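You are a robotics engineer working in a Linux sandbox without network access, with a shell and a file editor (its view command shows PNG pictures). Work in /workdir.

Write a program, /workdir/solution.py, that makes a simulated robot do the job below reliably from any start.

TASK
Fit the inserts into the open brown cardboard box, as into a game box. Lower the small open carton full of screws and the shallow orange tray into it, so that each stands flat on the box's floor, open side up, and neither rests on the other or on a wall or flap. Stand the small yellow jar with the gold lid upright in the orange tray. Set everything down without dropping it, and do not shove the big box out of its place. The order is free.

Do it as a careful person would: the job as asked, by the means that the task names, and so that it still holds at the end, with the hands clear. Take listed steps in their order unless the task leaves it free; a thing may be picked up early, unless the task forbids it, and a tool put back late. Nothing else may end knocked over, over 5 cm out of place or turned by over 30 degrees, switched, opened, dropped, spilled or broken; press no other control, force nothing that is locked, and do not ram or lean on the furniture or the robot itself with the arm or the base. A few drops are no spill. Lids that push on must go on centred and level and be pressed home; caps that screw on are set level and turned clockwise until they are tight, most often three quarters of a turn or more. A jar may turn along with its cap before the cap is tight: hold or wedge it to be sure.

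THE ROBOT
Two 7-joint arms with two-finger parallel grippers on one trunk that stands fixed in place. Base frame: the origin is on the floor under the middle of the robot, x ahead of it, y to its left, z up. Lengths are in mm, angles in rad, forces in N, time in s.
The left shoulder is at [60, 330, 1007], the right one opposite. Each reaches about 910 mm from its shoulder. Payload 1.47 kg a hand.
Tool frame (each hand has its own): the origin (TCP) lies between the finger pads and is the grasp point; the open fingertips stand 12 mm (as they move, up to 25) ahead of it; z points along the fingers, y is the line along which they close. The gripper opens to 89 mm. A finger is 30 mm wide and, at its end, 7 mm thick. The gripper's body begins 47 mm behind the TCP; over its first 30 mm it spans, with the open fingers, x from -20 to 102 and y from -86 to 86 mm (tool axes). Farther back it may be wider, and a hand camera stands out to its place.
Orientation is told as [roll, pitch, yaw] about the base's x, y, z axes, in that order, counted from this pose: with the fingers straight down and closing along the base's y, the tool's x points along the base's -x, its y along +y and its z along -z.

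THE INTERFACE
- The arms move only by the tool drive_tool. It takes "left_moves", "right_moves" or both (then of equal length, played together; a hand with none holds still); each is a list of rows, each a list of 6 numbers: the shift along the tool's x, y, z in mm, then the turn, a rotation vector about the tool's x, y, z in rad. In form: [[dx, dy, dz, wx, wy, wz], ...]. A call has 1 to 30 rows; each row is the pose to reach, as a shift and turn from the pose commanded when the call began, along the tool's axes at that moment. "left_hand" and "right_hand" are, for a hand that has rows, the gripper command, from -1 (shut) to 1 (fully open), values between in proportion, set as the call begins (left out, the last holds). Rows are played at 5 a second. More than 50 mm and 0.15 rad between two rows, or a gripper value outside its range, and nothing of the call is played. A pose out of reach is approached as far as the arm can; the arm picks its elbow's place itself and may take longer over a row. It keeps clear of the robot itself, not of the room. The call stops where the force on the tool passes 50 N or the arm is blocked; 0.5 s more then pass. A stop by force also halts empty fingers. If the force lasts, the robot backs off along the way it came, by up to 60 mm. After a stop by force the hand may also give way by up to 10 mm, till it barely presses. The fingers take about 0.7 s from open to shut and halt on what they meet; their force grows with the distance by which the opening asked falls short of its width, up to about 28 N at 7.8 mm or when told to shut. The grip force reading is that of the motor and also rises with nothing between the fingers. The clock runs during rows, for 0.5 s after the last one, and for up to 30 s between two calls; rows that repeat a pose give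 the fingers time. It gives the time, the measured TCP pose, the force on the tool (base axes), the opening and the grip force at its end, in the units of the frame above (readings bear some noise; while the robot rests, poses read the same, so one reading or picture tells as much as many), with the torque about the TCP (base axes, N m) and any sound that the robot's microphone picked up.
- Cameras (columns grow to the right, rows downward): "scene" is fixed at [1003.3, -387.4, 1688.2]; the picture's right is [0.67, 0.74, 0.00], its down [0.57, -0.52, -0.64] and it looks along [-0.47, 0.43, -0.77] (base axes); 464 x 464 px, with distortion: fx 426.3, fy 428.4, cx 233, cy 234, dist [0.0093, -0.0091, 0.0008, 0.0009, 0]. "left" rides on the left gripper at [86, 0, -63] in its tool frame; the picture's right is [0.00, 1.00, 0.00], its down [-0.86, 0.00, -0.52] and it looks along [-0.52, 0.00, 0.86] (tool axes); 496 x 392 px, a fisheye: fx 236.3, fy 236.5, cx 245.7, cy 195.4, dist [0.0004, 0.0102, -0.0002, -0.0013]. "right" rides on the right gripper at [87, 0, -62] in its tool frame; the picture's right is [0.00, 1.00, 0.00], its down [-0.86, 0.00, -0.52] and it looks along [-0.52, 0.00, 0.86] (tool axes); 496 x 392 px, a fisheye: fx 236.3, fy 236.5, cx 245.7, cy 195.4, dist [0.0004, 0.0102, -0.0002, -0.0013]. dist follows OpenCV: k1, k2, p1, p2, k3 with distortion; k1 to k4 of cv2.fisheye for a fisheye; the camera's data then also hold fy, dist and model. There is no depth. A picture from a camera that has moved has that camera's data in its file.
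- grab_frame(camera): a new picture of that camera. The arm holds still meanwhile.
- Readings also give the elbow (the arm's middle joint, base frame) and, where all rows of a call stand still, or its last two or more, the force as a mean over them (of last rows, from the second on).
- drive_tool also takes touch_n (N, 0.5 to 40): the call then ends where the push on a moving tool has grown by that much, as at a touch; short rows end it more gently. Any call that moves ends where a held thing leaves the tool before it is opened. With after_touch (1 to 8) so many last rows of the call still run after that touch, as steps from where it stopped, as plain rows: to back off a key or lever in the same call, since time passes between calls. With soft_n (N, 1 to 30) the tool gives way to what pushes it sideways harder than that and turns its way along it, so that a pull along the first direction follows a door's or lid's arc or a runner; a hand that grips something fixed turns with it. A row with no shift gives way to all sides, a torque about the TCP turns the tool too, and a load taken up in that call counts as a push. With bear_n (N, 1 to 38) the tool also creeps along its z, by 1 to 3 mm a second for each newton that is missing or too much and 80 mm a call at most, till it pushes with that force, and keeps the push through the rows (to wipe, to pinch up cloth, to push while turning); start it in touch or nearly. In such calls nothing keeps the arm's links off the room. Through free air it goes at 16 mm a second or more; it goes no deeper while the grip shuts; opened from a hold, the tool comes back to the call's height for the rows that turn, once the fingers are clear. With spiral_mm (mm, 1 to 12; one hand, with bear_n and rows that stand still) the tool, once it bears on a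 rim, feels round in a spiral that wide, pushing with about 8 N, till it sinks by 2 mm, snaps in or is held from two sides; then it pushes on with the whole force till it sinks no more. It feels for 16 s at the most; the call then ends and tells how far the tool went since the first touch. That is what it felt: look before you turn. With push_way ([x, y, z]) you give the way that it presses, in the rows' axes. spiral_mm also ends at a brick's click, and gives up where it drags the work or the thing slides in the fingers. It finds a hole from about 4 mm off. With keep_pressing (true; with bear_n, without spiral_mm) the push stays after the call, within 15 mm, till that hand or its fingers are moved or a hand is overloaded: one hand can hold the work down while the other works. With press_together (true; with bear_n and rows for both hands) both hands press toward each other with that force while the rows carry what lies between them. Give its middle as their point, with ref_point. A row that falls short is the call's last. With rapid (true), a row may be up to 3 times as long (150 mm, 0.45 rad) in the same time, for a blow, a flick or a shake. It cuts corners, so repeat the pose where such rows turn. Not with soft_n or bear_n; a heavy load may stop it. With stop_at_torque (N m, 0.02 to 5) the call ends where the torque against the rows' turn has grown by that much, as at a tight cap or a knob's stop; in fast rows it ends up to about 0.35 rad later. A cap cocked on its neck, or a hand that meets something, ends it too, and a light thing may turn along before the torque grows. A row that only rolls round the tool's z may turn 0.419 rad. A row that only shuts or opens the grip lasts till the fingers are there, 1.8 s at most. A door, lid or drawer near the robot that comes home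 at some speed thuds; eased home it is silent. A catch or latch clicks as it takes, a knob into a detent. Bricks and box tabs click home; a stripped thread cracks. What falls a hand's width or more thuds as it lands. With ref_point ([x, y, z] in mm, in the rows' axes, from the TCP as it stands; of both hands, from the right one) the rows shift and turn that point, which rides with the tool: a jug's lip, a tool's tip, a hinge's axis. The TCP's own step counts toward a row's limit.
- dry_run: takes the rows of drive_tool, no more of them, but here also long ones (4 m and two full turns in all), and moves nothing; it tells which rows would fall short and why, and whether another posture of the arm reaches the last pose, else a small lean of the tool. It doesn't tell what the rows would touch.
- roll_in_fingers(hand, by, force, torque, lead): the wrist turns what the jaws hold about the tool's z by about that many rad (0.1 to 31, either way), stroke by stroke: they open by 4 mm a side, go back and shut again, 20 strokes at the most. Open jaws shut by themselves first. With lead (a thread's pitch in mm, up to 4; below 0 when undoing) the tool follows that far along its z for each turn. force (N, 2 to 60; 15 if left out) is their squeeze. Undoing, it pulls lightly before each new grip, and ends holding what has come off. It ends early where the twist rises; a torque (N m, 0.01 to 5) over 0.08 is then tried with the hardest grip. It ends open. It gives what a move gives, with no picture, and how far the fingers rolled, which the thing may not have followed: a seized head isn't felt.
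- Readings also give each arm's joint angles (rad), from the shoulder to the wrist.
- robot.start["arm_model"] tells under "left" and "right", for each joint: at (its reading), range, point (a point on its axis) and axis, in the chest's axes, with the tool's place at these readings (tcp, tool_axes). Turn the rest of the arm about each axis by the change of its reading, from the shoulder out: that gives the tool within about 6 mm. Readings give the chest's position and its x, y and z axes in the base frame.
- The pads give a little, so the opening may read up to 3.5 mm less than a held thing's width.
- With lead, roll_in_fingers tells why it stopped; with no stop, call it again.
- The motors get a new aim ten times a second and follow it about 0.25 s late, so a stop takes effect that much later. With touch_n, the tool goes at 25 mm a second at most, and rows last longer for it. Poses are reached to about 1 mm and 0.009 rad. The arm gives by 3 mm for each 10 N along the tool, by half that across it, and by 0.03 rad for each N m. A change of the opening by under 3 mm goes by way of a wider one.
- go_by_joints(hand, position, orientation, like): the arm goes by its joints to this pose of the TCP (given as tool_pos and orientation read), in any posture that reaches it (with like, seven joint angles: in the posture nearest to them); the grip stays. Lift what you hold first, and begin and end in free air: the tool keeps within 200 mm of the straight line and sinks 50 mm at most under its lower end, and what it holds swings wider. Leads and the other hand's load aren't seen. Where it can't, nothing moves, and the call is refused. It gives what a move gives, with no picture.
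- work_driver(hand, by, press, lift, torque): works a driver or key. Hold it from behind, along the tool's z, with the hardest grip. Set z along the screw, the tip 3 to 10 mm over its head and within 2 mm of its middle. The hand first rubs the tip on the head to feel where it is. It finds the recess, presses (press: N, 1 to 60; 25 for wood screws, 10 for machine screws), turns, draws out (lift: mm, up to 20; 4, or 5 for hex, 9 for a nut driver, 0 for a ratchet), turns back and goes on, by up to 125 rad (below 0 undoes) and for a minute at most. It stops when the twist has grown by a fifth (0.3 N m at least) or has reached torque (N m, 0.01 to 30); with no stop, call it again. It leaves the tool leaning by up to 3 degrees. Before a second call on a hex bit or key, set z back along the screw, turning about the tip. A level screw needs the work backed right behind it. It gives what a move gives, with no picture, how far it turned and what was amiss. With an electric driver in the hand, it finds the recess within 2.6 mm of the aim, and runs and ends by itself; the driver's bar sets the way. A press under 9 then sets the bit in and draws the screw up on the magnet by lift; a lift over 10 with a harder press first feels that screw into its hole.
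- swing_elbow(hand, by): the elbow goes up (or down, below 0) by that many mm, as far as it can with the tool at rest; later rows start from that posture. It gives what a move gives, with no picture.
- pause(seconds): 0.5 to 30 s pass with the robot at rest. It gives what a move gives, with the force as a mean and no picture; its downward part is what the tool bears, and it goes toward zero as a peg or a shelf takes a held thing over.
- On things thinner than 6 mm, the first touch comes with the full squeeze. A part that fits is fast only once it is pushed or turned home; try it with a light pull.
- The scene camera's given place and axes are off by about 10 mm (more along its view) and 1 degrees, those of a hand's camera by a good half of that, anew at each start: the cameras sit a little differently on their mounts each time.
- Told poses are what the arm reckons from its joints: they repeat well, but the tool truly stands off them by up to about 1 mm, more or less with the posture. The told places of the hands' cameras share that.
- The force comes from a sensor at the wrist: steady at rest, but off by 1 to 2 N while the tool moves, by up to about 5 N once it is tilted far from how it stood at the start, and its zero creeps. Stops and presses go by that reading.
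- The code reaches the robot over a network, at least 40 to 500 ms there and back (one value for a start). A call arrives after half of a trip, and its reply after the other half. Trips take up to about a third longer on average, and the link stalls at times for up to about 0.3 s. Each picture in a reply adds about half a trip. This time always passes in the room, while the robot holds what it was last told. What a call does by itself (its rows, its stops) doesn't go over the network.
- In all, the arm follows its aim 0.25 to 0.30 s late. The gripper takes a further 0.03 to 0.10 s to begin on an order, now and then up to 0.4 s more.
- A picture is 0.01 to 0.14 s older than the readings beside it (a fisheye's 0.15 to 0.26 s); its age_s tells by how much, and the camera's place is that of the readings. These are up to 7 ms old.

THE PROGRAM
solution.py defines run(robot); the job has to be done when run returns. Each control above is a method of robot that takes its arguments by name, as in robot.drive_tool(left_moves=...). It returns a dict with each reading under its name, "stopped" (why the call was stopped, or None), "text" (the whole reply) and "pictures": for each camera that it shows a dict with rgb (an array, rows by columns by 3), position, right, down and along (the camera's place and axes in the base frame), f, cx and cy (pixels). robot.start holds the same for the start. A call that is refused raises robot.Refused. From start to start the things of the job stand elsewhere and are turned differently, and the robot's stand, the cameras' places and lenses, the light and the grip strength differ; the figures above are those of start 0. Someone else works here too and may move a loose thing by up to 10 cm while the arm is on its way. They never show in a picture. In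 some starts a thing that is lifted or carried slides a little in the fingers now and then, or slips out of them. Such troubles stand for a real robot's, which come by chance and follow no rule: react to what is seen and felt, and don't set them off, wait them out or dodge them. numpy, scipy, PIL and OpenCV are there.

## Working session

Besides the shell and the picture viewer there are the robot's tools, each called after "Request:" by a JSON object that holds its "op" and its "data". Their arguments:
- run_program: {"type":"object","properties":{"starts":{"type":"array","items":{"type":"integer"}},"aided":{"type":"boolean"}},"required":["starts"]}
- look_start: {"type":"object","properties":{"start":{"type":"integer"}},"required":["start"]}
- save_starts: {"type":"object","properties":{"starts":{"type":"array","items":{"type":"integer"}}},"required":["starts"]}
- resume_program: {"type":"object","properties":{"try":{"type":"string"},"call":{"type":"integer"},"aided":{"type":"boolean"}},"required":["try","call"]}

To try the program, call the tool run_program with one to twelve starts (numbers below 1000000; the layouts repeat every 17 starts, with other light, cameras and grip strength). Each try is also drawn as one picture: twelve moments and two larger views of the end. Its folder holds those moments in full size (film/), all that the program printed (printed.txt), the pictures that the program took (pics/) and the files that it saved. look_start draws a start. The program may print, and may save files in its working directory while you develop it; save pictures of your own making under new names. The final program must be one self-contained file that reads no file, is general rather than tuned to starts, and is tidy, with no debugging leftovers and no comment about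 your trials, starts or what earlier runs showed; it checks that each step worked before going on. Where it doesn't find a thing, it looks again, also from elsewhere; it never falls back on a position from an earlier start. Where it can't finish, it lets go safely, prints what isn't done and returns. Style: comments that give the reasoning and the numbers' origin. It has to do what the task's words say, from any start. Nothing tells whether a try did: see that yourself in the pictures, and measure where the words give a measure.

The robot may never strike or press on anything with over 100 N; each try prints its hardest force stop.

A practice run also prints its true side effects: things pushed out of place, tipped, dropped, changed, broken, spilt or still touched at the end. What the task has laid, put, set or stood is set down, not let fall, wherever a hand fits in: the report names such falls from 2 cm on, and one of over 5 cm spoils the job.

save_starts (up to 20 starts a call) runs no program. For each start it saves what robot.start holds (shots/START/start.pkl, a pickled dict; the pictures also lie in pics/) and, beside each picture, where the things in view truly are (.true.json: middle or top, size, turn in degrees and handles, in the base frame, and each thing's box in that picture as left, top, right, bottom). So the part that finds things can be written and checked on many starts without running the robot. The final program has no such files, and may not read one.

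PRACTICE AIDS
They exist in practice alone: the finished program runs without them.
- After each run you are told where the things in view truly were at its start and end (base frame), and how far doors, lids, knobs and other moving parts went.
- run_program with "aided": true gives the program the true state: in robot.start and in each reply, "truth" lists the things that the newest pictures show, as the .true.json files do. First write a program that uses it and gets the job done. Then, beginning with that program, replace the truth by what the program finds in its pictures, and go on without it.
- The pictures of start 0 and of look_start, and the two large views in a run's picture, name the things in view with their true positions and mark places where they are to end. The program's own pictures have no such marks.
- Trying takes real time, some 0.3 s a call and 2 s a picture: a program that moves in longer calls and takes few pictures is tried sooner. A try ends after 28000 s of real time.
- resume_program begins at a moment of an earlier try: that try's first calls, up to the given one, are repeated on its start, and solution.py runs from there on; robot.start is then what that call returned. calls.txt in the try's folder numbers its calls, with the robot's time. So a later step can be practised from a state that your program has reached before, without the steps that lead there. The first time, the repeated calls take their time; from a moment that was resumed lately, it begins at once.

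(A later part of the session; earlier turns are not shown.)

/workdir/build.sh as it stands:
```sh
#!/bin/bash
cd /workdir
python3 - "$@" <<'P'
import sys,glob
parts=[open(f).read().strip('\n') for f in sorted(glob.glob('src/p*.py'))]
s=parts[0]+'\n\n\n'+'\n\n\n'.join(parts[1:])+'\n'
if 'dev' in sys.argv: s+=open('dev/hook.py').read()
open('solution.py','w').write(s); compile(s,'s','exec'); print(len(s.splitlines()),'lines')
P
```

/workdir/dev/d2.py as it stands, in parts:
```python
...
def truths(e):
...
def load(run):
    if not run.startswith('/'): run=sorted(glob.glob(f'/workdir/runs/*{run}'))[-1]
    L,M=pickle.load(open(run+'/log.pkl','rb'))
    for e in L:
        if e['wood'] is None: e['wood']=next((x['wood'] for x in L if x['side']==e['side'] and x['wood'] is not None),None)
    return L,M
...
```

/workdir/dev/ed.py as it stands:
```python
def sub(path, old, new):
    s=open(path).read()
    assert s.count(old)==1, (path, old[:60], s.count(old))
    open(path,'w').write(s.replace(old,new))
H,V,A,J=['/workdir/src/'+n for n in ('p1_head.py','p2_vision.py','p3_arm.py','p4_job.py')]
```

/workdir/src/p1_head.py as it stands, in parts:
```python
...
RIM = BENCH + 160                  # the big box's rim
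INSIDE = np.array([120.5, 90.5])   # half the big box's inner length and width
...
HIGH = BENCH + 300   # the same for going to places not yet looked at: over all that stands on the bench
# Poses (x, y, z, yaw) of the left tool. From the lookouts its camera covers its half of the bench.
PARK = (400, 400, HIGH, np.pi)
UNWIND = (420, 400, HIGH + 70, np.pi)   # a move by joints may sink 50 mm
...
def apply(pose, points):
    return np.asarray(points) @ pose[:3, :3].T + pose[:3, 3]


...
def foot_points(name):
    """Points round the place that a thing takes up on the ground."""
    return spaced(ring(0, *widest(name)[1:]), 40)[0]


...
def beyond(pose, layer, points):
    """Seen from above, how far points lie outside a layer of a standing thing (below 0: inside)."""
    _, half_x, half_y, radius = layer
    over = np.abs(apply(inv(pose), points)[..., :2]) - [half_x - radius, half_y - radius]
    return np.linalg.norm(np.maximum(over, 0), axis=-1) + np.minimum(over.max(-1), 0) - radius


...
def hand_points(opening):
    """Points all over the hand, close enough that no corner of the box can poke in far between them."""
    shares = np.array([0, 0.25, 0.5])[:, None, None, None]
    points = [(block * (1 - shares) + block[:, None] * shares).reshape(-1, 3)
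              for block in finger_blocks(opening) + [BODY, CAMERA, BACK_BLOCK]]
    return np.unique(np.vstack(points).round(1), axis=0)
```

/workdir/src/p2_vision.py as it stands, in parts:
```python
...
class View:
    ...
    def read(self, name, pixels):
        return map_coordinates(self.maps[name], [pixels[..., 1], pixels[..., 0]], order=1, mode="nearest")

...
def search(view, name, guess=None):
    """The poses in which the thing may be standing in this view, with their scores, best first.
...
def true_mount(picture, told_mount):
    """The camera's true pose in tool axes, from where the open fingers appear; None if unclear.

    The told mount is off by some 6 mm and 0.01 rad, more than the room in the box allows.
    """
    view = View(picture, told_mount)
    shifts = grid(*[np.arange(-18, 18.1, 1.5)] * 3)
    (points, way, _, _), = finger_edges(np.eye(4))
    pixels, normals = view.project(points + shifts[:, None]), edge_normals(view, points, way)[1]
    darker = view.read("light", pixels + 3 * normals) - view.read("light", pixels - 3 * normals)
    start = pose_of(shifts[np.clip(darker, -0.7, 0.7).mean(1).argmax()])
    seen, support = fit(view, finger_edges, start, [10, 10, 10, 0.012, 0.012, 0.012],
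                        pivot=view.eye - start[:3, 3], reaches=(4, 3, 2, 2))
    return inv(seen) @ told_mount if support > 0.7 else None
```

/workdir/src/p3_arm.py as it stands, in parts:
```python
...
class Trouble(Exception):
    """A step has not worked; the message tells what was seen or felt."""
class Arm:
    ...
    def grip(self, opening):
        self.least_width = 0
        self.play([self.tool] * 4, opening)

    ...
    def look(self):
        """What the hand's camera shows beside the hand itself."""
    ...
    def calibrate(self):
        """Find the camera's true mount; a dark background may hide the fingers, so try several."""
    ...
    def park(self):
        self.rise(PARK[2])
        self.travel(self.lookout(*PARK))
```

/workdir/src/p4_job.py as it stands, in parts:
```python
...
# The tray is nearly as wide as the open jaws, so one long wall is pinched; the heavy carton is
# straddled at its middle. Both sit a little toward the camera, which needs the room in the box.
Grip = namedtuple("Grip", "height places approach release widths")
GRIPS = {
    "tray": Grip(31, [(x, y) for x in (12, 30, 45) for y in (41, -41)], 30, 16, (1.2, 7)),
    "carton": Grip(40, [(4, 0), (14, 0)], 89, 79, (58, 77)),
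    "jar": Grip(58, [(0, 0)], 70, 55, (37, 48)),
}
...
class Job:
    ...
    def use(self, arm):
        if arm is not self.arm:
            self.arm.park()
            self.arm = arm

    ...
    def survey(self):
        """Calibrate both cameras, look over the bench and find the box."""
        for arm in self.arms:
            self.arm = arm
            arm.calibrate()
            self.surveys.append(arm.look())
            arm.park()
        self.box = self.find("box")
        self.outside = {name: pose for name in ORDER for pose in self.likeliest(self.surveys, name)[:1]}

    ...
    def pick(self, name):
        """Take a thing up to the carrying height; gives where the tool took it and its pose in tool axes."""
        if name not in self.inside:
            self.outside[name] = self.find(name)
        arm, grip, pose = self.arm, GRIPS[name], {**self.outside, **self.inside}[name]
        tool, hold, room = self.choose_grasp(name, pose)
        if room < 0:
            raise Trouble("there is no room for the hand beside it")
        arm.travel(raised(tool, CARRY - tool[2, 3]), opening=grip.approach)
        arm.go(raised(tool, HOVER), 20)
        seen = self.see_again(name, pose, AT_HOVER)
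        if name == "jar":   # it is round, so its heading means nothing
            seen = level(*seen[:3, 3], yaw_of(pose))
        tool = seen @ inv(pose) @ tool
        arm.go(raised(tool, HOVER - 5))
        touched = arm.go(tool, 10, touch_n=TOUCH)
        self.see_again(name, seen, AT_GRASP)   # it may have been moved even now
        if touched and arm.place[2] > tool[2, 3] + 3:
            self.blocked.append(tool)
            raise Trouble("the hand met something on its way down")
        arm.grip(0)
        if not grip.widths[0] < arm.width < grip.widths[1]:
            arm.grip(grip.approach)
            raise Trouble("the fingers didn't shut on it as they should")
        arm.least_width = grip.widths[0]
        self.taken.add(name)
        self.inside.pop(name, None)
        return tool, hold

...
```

```bash
cd /workdir && python3 - <<'P'
exec(open('/workdir/dev/d2.py').read())
D=[]
for run in sorted(glob.glob('/workdir/runs/00[7-9]_*')+glob.glob('/workdir/runs/01[34]_*')):
    try: L,M=load(run)
    except Exception: continue
    for side in ('left','right'):
        es=[e for e in L if e['side']==side]
        if len(es)>2: D.append((es[-1]['mount']-es[-1]['told'])[:3,3])
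D=np.array(D); print(len(D),D.mean(0),D.std(0),np.abs(D).max(0))
P
python3 - <<'P'
exec(open('/workdir/dev/ed.py').read())
sub(V,'np.arange(-18, 18.1, 1.5)','np.arange(-24, 24.1, 1.5)')
sub(H,'PARK = (400, 400, HIGH, np.pi)','PARK = (380, 470, HIGH, np.pi)')
sub(J,'''        for arm in self.arms:
            self.arm = arm
            arm.calibrate()
            self.surveys.append(arm.look())
            arm.park()
''','''        for arm in self.arms:   # the hands start close together, and the arms don't avoid each other
            arm.park()
        for arm in self.arms:
            self.use(arm)
            arm.calibrate()
            self.surveys.append(arm.look())
''')
sub(J,'''        arm.grip(0)
        if not grip.widths[0] < arm.width < grip.widths[1]:
            arm.grip(grip.approach)
            raise Trouble("the fingers didn't shut on it as they should")
''','''        try:
            arm.grip(0)
            if not grip.widths[0] < arm.width < grip.widths[1]:
                raise Trouble("the fingers didn't shut on it as they should")
        except Trouble:
            arm.grip(grip.approach)   # what is badly held is let go before the hand rises
            raise
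''')
sub(J,'''straddled at its middle. Both sit a little toward the camera, which needs the room in the box.
''','''straddled at its middle, with the fingertips 4 mm over the bulge in its walls, off which they
# would ride up. Both sit a little toward the camera, which needs the room in the box.
''')
sub(J,'"carton": Grip(40, [(4, 0), (14, 0)], 89, 79, (58, 77))','"carton": Grip(49, [(4, 0), (14, 0)], 89, 78, (58, 77))')
P
./build.sh dev
```

```text
86 [-0.07  0.36 -1.74] [5.07 3.19 6.54] [15.97  6.65 19.39]
1170 lines
```

Request:
{"op": "run_program", "data": {"starts": [101,108,106,110,112,113,114,115,116,117,118,119], "aided": true}}

```text
start 101: the program ran to its end; ended at 235 s after 101 calls; force stops 0; side effects: none; picture: runs/015_start101/film.png
truly, at the start (base frame, mm): box of wood screws middle [753.0, 380.0, 876.0], turned -142.0 degrees; carton top [600.0, 0.0, 856.0], turned -90.0 degrees; orange sponge dish middle [550.0, -227.0, 861.0], turned -153.0 degrees; small wax jar middle [550.0, -460.0, 885.0], turned -90.0 degrees; orange sponge dish top [550.0, -227.0, 853.0], turned -153.0 degrees; wax jar lid middle [550.0, -460.0, 918.0], turned -90.0 degrees; open cardboard box middle [597.0, -2.0, 930.0], turned -90.0 degrees; lamp arm middle [758.0, -233.0, 862.0], turned -89.0 degrees
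truly, at the end (base frame, mm): box of wood screws middle [578.0, 27.0, 882.0], turned 180.0 degrees; carton top [600.0, 0.0, 856.0], turned -90.0 degrees; orange sponge dish middle [585.0, -65.0, 867.0], turned 180.0 degrees; small wax jar middle [600.0, -58.0, 895.0], turned 0.0 degrees; orange sponge dish top [585.0, -65.0, 859.0], turned 180.0 degrees
truly, parts that move: nail slides from 0 (shut) to 26 (open) mm: 0 at the start, 0 to 0 on the way, 0 at the end; red wire's sleeve slides from -45 (shut) to 45 (open) mm: 0 at the start, 0 to 0 on the way, 0 at the end; blue wire's sleeve slides from -45 (shut) to 45 (open) mm: 0 at the start, 0 to 0 on the way, 0 at the end
tray: it has been moved
Done: carton and tray stand in the box, the jar in the tray.

start 108: the program ran to its end; ended at 211 s after 89 calls; force stops 0; side effects: none; picture: runs/015_start108/film.png
truly, at the start (base frame, mm): box of wood screws middle [697.0, 441.0, 876.0], turned -30.0 degrees; carton top [581.0, 119.0, 856.0], turned 90.0 degrees; orange sponge dish middle [612.0, -263.0, 861.0], turned -45.0 degrees; small wax jar middle [550.0, -410.0, 885.0], turned -90.0 degrees; orange sponge dish top [612.0, -263.0, 853.0], turned -45.0 degrees; open cardboard box middle [584.0, 121.0, 930.0], turned 90.0 degrees; wax jar lid middle [550.0, -410.0, 918.0], turned -90.0 degrees
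truly, at the end (base frame, mm): box of wood screws middle [556.0, 144.0, 882.0], turned 0.0 degrees; carton top [581.0, 119.0, 856.0], turned 90.0 degrees; orange sponge dish middle [566.0, 55.0, 867.0], turned 0.0 degrees; small wax jar middle [581.0, 63.0, 895.0], turned 0.0 degrees; orange sponge dish top [566.0, 55.0, 859.0], turned 0.0 degrees
truly, parts that move: nail slides from 0 (shut) to 26 (open) mm: 0 at the start, 0 to 0 on the way, 0 at the end; red wire's sleeve slides from -45 (shut) to 45 (open) mm: 0 at the start, 0 to 0 on the way, 0 at the end; blue wire's sleeve slides from -45 (shut) to 45 (open) mm: 0 at the start, 0 to 0 on the way, 0 at the end
Done: carton and tray stand in the box, the jar in the tray.

start 106: the program ran to its end; ended at 239 s after 89 calls; force stops 0; side effects: none; picture: runs/015_start106/film.png
truly, at the start (base frame, mm): box of wood screws middle [683.0, 556.0, 876.0], turned -171.0 degrees; carton top [600.0, 100.0, 856.0], turned -90.0 degrees; orange sponge dish middle [592.0, -235.0, 861.0], turned 153.0 degrees; small wax jar middle [550.0, -360.0, 885.0], turned -90.0 degrees; orange sponge dish top [592.0, -235.0, 853.0], turned 153.0 degrees; open cardboard box middle [597.0, 98.0, 930.0], turned -90.0 degrees; wax jar lid middle [550.0, -360.0, 918.0], turned -90.0 degrees; brass hub cover middle [755.0, 40.0, 877.0], turned -89.0 degrees
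truly, at the end (base frame, mm): box of wood screws middle [577.0, 126.0, 882.0], turned -180.0 degrees; carton top [600.0, 100.0, 856.0], turned -90.0 degrees; orange sponge dish middle [585.0, 36.0, 867.0], turned -180.0 degrees; small wax jar middle [601.0, 44.0, 895.0], turned -22.0 degrees; orange sponge dish top [585.0, 36.0, 859.0], turned -180.0 degrees
truly, parts that move: nail slides from 0 (shut) to 26 (open) mm: 0 at the start, 0 to 0 on the way, 0 at the end; red wire's sleeve slides from -45 (shut) to 45 (open) mm: 0 at the start, 0 to 0 on the way, 0 at the end; blue wire's sleeve slides from -45 (shut) to 45 (open) mm: 0 at the start, 0 to 0 on the way, 0 at the end
Done: carton and tray stand in the box, the jar in the tray.

start 110: the program ran to its end; ended at 222 s after 93 calls; force stops 0; side effects: none; picture: runs/015_start110/film.png
truly, at the start (base frame, mm): box of wood screws middle [759.0, 401.0, 876.0], turned 126.0 degrees; orange sponge dish middle [518.0, -195.0, 861.0], turned 85.0 degrees; small wax jar middle [550.0, -460.0, 885.0], turned -90.0 degrees; orange sponge dish top [518.0, -195.0, 853.0], turned 85.0 degrees; open cardboard box middle [561.0, 34.0, 930.0], turned 88.0 degrees; wax jar lid middle [550.0, -460.0, 918.0], turned -90.0 degrees
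truly, at the end (base frame, mm): box of wood screws middle [535.0, 58.0, 882.0], turned 178.0 degrees; carton top [558.0, 32.0, 856.0], turned 88.0 degrees; orange sponge dish middle [543.0, -32.0, 867.0], turned 177.0 degrees; small wax jar middle [555.0, -25.0, 895.0], turned -3.0 degrees; orange sponge dish top [543.0, -32.0, 859.0], turned 177.0 degrees
truly, parts that move: nail slides from 0 (shut) to 26 (open) mm: 0 at the start, 0 to 0 on the way, 0 at the end; red wire's sleeve slides from -45 (shut) to 45 (open) mm: 0 at the start, 0 to 0 on the way, 0 at the end; blue wire's sleeve slides from -45 (shut) to 45 (open) mm: 0 at the start, 0 to 0 on the way, 0 at the end
Done: carton and tray stand in the box, the jar in the tray.

start 112: the program ran to its end; ended at 222 s after 90 calls; force stops 0; side effects: none; picture: runs/015_start112/film.png
truly, at the start (base frame, mm): box of wood screws middle [731.0, 426.0, 876.0], turned -110.0 degrees; orange sponge dish middle [554.0, -374.0, 861.0], turned 175.0 degrees; small wax jar middle [550.0, -460.0, 885.0], turned -90.0 degrees; orange sponge dish top [554.0, -374.0, 853.0], turned 175.0 degrees; open cardboard box middle [597.0, -2.0, 930.0], turned -90.0 degrees; wax jar lid middle [550.0, -460.0, 918.0], turned -90.0 degrees
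truly, at the end (base frame, mm): box of wood screws middle [580.0, 28.0, 882.0], turned 180.0 degrees; carton top [600.0, 0.0, 856.0], turned -90.0 degrees; orange sponge dish middle [584.0, -64.0, 867.0], turned 180.0 degrees; small wax jar middle [601.0, -57.0, 895.0], turned 0.0 degrees; orange sponge dish top [584.0, -64.0, 859.0], turned 180.0 degrees
truly, parts that move: nail slides from 0 (shut) to 26 (open) mm: 0 at the start, 0 to 0 on the way, 0 at the end; red wire's sleeve slides from -45 (shut) to 45 (open) mm: 0 at the start, 0 to 0 on the way, 0 at the end; blue wire's sleeve slides from -45 (shut) to 45 (open) mm: 0 at the start, 0 to 0 on the way, 0 at the end
Done: carton and tray stand in the box, the jar in the tray.

start 113: the program ran to its end; ended at 225 s after 95 calls; force stops 0; side effects: none; picture: runs/015_start113/film.png
truly, at the start (base frame, mm): box of wood screws middle [643.0, 452.0, 876.0], turned -169.0 degrees; carton top [600.0, 50.0, 856.0], turned -90.0 degrees; orange sponge dish middle [596.0, -232.0, 861.0], turned -50.0 degrees; small wax jar middle [550.0, -410.0, 885.0], turned -90.0 degrees; orange sponge dish top [596.0, -232.0, 853.0], turned -50.0 degrees; open cardboard box middle [597.0, 48.0, 930.0], turned -90.0 degrees; wax jar lid middle [550.0, -410.0, 918.0], turned -90.0 degrees; brass hub cover middle [755.0, -10.0, 877.0], turned -89.0 degrees
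truly, at the end (base frame, mm): box of wood screws middle [582.0, 75.0, 882.0], turned -180.0 degrees; carton top [600.0, 50.0, 856.0], turned -90.0 degrees; orange sponge dish middle [584.0, -15.0, 867.0], turned 0.0 degrees; small wax jar middle [602.0, -9.0, 895.0], turned 0.0 degrees; orange sponge dish top [584.0, -15.0, 859.0], turned 0.0 degrees
truly, parts that move: nail slides from 0 (shut) to 26 (open) mm: 0 at the start, 0 to 0 on the way, 0 at the end; red wire's sleeve slides from -45 (shut) to 45 (open) mm: 0 at the start, 0 to 0 on the way, 0 at the end; blue wire's sleeve slides from -45 (shut) to 45 (open) mm: 0 at the start, 0 to 0 on the way, 0 at the end
Done: carton and tray stand in the box, the jar in the tray.

start 114: the program ran to its end; ended at 228 s after 96 calls; force stops 0; side effects: none; picture: runs/015_start114/film.png
truly, at the start (base frame, mm): box of wood screws middle [644.0, 460.0, 876.0], turned -47.0 degrees; orange sponge dish middle [524.0, -264.0, 861.0], turned 10.0 degrees; small wax jar middle [550.0, -410.0, 885.0], turned -90.0 degrees; orange sponge dish top [524.0, -264.0, 853.0], turned 10.0 degrees; open cardboard box middle [597.0, 48.0, 930.0], turned -90.0 degrees; wax jar lid middle [550.0, -410.0, 918.0], turned -90.0 degrees
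truly, at the end (base frame, mm): box of wood screws middle [578.0, 77.0, 882.0], turned 0.0 degrees; carton top [600.0, 50.0, 856.0], turned -90.0 degrees; orange sponge dish middle [583.0, -14.0, 867.0], turned -1.0 degrees; small wax jar middle [601.0, -7.0, 895.0], turned 0.0 degrees; orange sponge dish top [583.0, -14.0, 859.0], turned -1.0 degrees
truly, parts that move: nail slides from 0 (shut) to 26 (open) mm: 0 at the start, 0 to 0 on the way, 0 at the end; red wire's sleeve slides from -45 (shut) to 45 (open) mm: 0 at the start, 0 to 0 on the way, 0 at the end
tray: it has been moved
Done: carton and tray stand in the box, the jar in the tray.

start 115: the program ran to its end; ended at 242 s after 103 calls; force stops 0; side effects: none; picture: runs/015_start115/film.png
truly, at the start (base frame, mm): box of wood screws middle [683.0, 390.0, 876.0], turned 67.0 degrees; carton top [600.0, 50.0, 856.0], turned -90.0 degrees; orange sponge dish middle [622.0, -172.0, 861.0], turned -23.0 degrees; small wax jar middle [550.0, -410.0, 885.0], turned -90.0 degrees; orange sponge dish top [622.0, -172.0, 853.0], turned -23.0 degrees; open cardboard box middle [597.0, 48.0, 930.0], turned -90.0 degrees; wax jar lid middle [550.0, -410.0, 918.0], turned -90.0 degrees
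truly, at the end (base frame, mm): box of wood screws middle [575.0, 77.0, 882.0], turned 0.0 degrees; carton top [600.0, 50.0, 856.0], turned -90.0 degrees; orange sponge dish middle [582.0, -14.0, 867.0], turned 179.0 degrees; small wax jar middle [600.0, -7.0, 895.0], turned -1.0 degrees; orange sponge dish top [582.0, -14.0, 859.0], turned 179.0 degrees
truly, parts that move: nail slides from 0 (shut) to 26 (open) mm: 0 at the start, 0 to 0 on the way, 0 at the end; red wire's sleeve slides from -45 (shut) to 45 (open) mm: 0 at the start, 0 to 0 on the way, 0 at the end; blue wire's sleeve slides from -45 (shut) to 45 (open) mm: 0 at the start, 0 to 0 on the way, 0 at the end
tray: it has been moved
Done: carton and tray stand in the box, the jar in the tray.

start 116: the program ran to its end; ended at 217 s after 88 calls; force stops 0; side effects: none; picture: runs/015_start116/film.png
truly, at the start (base frame, mm): box of wood screws middle [663.0, 433.0, 876.0], turned 87.0 degrees; carton top [562.0, 112.0, 856.0], turned -93.0 degrees; orange sponge dish middle [556.0, -293.0, 861.0], turned 138.0 degrees; small wax jar middle [550.0, -410.0, 885.0], turned -90.0 degrees; orange sponge dish top [556.0, -293.0, 853.0], turned 138.0 degrees; wax jar lid middle [550.0, -410.0, 918.0], turned -90.0 degrees; open cardboard box middle [559.0, 110.0, 930.0], turned -93.0 degrees; lamp arm middle [758.0, -183.0, 862.0], turned -89.0 degrees
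truly, at the end (base frame, mm): box of wood screws middle [542.0, 138.0, 882.0], turned 177.0 degrees; carton top [562.0, 112.0, 856.0], turned -93.0 degrees; orange sponge dish middle [543.0, 48.0, 867.0], turned 177.0 degrees; small wax jar middle [561.0, 53.0, 895.0], turned -3.0 degrees; orange sponge dish top [543.0, 48.0, 859.0], turned 177.0 degrees
truly, parts that move: nail slides from 0 (shut) to 26 (open) mm: 0 at the start, 0 to 0 on the way, 0 at the end; red wire's sleeve slides from -45 (shut) to 45 (open) mm: 0 at the start, 0 to 0 on the way, 0 at the end; blue wire's sleeve slides from -45 (shut) to 45 (open) mm: 0 at the start, 0 to 0 on the way, 0 at the end
Done: carton and tray stand in the box, the jar in the tray.

start 117: the program ran to its end; ended at 218 s after 96 calls; force stops 0; side effects: none; picture: runs/015_start117/film.png
truly, at the start (base frame, mm): box of wood screws middle [646.0, 285.0, 876.0], turned 110.0 degrees; carton top [580.0, 23.0, 856.0], turned -92.0 degrees; orange sponge dish middle [653.0, -293.0, 861.0], turned 95.0 degrees; small wax jar middle [550.0, -410.0, 885.0], turned -90.0 degrees; orange sponge dish top [653.0, -293.0, 853.0], turned 95.0 degrees; wax jar lid middle [550.0, -410.0, 918.0], turned -90.0 degrees; open cardboard box middle [577.0, 21.0, 930.0], turned -92.0 degrees
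truly, at the end (base frame, mm): box of wood screws middle [560.0, 50.0, 882.0], turned 178.0 degrees; carton top [580.0, 23.0, 856.0], turned -92.0 degrees; orange sponge dish middle [560.0, -40.0, 867.0], turned -2.0 degrees; small wax jar middle [578.0, -34.0, 895.0], turned -2.0 degrees; orange sponge dish top [560.0, -40.0, 859.0], turned -2.0 degrees
truly, parts that move: nail slides from 0 (shut) to 26 (open) mm: 0 at the start, 0 to 0 on the way, 0 at the end; red wire's sleeve slides from -45 (shut) to 45 (open) mm: 0 at the start, 0 to 0 on the way, 0 at the end; blue wire's sleeve slides from -45 (shut) to 45 (open) mm: 0 at the start, 0 to 0 on the way, 0 at the end
tray: it has been moved
Done: carton and tray stand in the box, the jar in the tray.

start 118: the program ran to its end; ended at 211 s after 95 calls; force stops 0; side effects: none; picture: runs/015_start118/film.png
truly, at the start (base frame, mm): box of wood screws middle [753.0, 380.0, 876.0], turned -142.0 degrees; orange sponge dish middle [550.0, -227.0, 861.0], turned -153.0 degrees; small wax jar middle [550.0, -460.0, 885.0], turned -90.0 degrees; orange sponge dish top [550.0, -227.0, 853.0], turned -153.0 degrees; open cardboard box middle [597.0, -2.0, 930.0], turned -90.0 degrees; wax jar lid middle [550.0, -460.0, 918.0], turned -90.0 degrees
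truly, at the end (base frame, mm): box of wood screws middle [577.0, -24.0, 882.0], turned -180.0 degrees; carton top [600.0, 0.0, 856.0], turned -90.0 degrees; orange sponge dish middle [586.0, 66.0, 867.0], turned 180.0 degrees; small wax jar middle [599.0, 62.0, 895.0], turned -180.0 degrees; orange sponge dish top [586.0, 66.0, 859.0], turned 180.0 degrees
truly, parts that move: nail slides from 0 (shut) to 26 (open) mm: 0 at the start, 0 to 0 on the way, 0 at the end; red wire's sleeve slides from -45 (shut) to 45 (open) mm: 0 at the start, 0 to 0 on the way, 0 at the end; blue wire's sleeve slides from -45 (shut) to 45 (open) mm: 0 at the start, 0 to 0 on the way, 0 at the end
Done: carton and tray stand in the box, the jar in the tray.

start 119: the program ran to its end; ended at 218 s after 93 calls; force stops 0; side effects: none; picture: runs/015_start119/film.png
truly, at the start (base frame, mm): box of wood screws middle [675.0, 423.0, 876.0], turned -135.0 degrees; carton top [546.0, 71.0, 856.0], turned 85.0 degrees; orange sponge dish middle [605.0, -302.0, 861.0], turned 170.0 degrees; small wax jar middle [550.0, -410.0, 885.0], turned -90.0 degrees; orange sponge dish top [605.0, -302.0, 853.0], turned 170.0 degrees; open cardboard box middle [549.0, 73.0, 930.0], turned 85.0 degrees; wax jar lid middle [550.0, -410.0, 918.0], turned -90.0 degrees
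truly, at the end (base frame, mm): box of wood screws middle [527.0, 97.0, 882.0], turned 176.0 degrees; carton top [546.0, 71.0, 856.0], turned 85.0 degrees; orange sponge dish middle [525.0, 7.0, 867.0], turned 175.0 degrees; small wax jar middle [542.0, 12.0, 895.0], turned -5.0 degrees; orange sponge dish top [525.0, 7.0, 859.0], turned 175.0 degrees
truly, parts that move: red wire's sleeve slides from -45 (shut) to 45 (open) mm: 0 at the start, 0 to 0 on the way, 0 at the end; blue wire's sleeve slides from -45 (shut) to 45 (open) mm: 0 at the start, 0 to 0 on the way, 0 at the end; nail slides from 0 (shut) to 26 (open) mm: 0 at the start, 0 to 0 on the way, 0 at the end
Done: carton and tray stand in the box, the jar in the tray.
```

```bash
cd /workdir && cat > dev/audit.py <<'P'
exec(open('/workdir/dev/d2.py').read())
import re
for run in sorted(sum((glob.glob(f'/workdir/runs/{a}_start*') for a in sys.argv[1:]),[])):
    L,M=load(run); E=pickle.load(open(run+'/extra.pkl','rb')); o=[]
    for m,x in zip(M,E):
        t,side,goal,place,w,F,stop,tag=m
        if tag.endswith('pick/grip'): o.append(f"w{w:.0f}/dz{place[2]-goal[2]:.1f}/F{F[2]:.0f}")
        if np.linalg.norm(F)>8 or (stop and 'as much as' not in stop): o.append(f"!! {t:.0f}s {tag[-20:]} F{F.round()} {stop}")
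        snd=[l for l in x[2].splitlines() if re.search('sound|thud|click|crack',l)]
        if snd: o.append(f"!! {t:.0f}s {snd}")
    o.append('| rel')
    for e in L:
        if 'release2' in e['tag']:
            T=truths(e); n='tray' if e['width']<10 else 'jar' if e['width']<50 else 'carton'
            if n in T:
                hand=apply(e['tool'],hand_points(GRIPS[n].release)); hand=hand[hand[:,2]<RIM]
                g=-beyond(T['box'],(0,*INSIDE,0),hand).max() if 'box' in T else np.nan
                g2=-beyond(T['box'],(0,*INSIDE,0),apply(T[n],foot_points(n))).max() if 'box' in T else np.nan
                o.append(f"{n[0]} z{T[n][2,3]:.0f} t{T[n+'_tilt']} gap{g:.0f}/{g2:.0f}")
    print(run[-8:],*o)
P
python3 dev/audit.py 015; python3 dev/sum.py 015 | cut -c1-220; python3 dev/audit.py 014 | grep '!!' | cut -c1-600
```

```text
start101 w3/dz0.2/F0 w67/dz0.3/F2 w44/dz0.1/F0 | rel t z856 t0 gap9/13 c z856 t0 gap9/13 j z860 t0 gap10/41
start106 w3/dz-0.1/F-0 w67/dz0.2/F-0 w44/dz0.2/F-0 | rel t z856 t0 gap9/14 c z856 t0 gap8/13 j z860 t0 gap10/43
start108 w3/dz0.4/F0 w67/dz0.7/F-0 w44/dz0.1/F0 | rel t z856 t0 gap9/14 c z856 t0 gap8/10 j z860 t0 gap10/43
start110 w3/dz0.3/F0 w67/dz0.2/F2 w44/dz-0.2/F0 | rel t z856 t0 gap9/13 c z857 t1 gap7/11 j z860 t0 gap9/42
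start112 w3/dz0.2/F0 w67/dz0.0/F1 w44/dz0.4/F0 | rel t z856 t0 gap9/13 c z856 t0 gap8/16 j z860 t0 gap11/42
start113 w3/dz0.3/F0 w67/dz0.2/F3 w44/dz-0.3/F0 | rel t z856 t0 gap8/13 c z856 t0 gap5/18 j z860 t0 gap10/40
start114 w3/dz0.1/F0 w67/dz0.3/F2 w44/dz0.5/F-0 | rel t z856 t0 gap7/11 c z856 t0 gap7/13 j z860 t0 gap10/42
start115 w3/dz0.0/F0 w67/dz0.1/F0 w44/dz0.4/F0 | rel t z856 t0 gap7/10 c z856 t0 gap9/11 j z860 t0 gap9/42
start116 w3/dz0.2/F0 w67/dz0.5/F0 w44/dz0.1/F-0 | rel t z856 t0 gap7/13 c z856 t0 gap9/13 j z860 t0 gap9/40
start117 w3/dz0.2/F0 w67/dz0.1/F-0 w44/dz0.3/F0 | rel t z856 t0 gap7/11 c z856 t0 gap9/15 j z860 t0 gap11/42
start118 w3/dz0.0/F-0 w67/dz0.2/F0 w44/dz0.2/F0 | rel t z856 t0 gap8/12 c z856 t0 gap8/12 j z860 t0 gap5/37
start119 w3/dz0.1/F0 w67/dz0.4/F1 w44/dz0.3/F-0 | rel t z856 t0 gap8/13 c z856 t0 gap8/14 j z860 t1 gap8/40
15_start101 MOVED tray pic8 see_again/look z896 [ 550. -227.]->[ 625. -283.] 1 tH[12 41 21]t0 cH[ 5 -1 23]t3 jH[-1  1 22]t3 err 1.6 4.3 2.8 1.4 touch 5.5/1N -0.1/0N 0.3/-4N 1.4/0N
15_start106 tH[12 42 20]t9 cH[ 5 -1 23]t1 jH[ 2  0 22]t13 err 1.4 4.4 2.6 2.2 touch -0.2/0N 0.7/-5N 1.5/-0N
15_start108 tH[12 41 21]t8 cH[ 3  0 22]t0 jH[ 1  0 22]t13 err 2.0 2.7 3.8 1.6 touch 0.2/1N 0.1/-6N 1.5/1N
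15_start110 tH[15 41 21]t1 cH[ 5 -1 23]t1 jH[ 0  0 23]t0 err 1.6 3.1 2.4 1.6 touch 0.3/0N 0.8/-5N 1.9/0N
15_start112 tH[11 42 21]t0 cH[ 5  1 23]t2 jH[-1  1 21]t3 err 1.5 3.2 2.0 2.1 touch 0.2/0N 1.3/-5N 1.0/0N
15_start113 tH[10 41 20]t4 cH[ 6 -1 22]t0 jH[-1  0 23]t8 err 1.9 3.2 2.9 2.3 touch -0.2/1N 0.4/-4N 0.7/0N
15_start114 MOVED tray pic6 see_again/look z951 [ 524. -264.]->[ 524. -329.] -1 MOVED tray pic7 pick/find/look z1150 [ 524. -329.]->[ 524. -337.] 0 tH[13 41 20]t4 cH[ 3  0 23]t1 jH[ 0  1 22]t8 err 0.8 13.5 2.8 1.9 touch 
15_start115 MOVED tray pic7 see_again/look z897 [ 622. -172.]->[ 551. -200.] 0 tH[11 40 20]t4 cH[ 3 -1 22]t0 jH[ 0 -1 22]t8 err 1.5 3.0 2.7 1.6 touch 5.7/1N -0.1/1N -0.2/-5N 0.9/1N
15_start116 tH[10 41 21]t4 cH[ 5  0 22]t0 jH[-2 -1 21]t10 err 0.4 4.2 1.3 1.9 touch 0.3/0N 0.5/-4N 0.9/0N
15_start117 MOVED tray pic7 see_again/look z881 [ 653. -293.]->[ 585. -229.] 1 tH[12 42 20]t0 cH[ 7  0 22]t0 jH[ 0  1 23]t2 err 0.5 3.5 2.3 2.1 touch -0.1/0N -0.4/-5N 1.9/0N
15_start118 tH[ 12 -40  20]t7 cH[ 6  0 23]t3 jH[ 0  1 22]t3 err 1.2 6.0 2.7 1.6 touch -0.1/0N 0.2/-5N 1.8/0N
15_start119 tH[11 41 21]t0 cH[ 4  1 22]t0 jH[-1  0 21]t2 err 0.8 2.9 1.8 2.2 touch -0.1/0N -0.2/-5N 1.2/0N
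start101 !! 19s /calibrate/travel/go F[13. -8.  2.] None !! 20s /calibrate/travel/go F[ 23. -13.   4.] None !! 21s /calibrate/travel/go F[ 28. -15.   6.] None | rel
start108 w3/dz0.1/F0 w67/dz4.9/F2 !! 119s insert/pick/grip F[-2. -0.  2.] stopped in row 1 (left hand): the force on the tool passed its limit at 50 N (the readings are from after the stop); the commanded pose is now the measured one !! 125s ['heard: thud'] w67/dz3.8/F6 w44/dz0.3/F0 | rel t z856 t0 gap9/12 c z856 t0 gap8/11 j z860 t0 gap10/43
```

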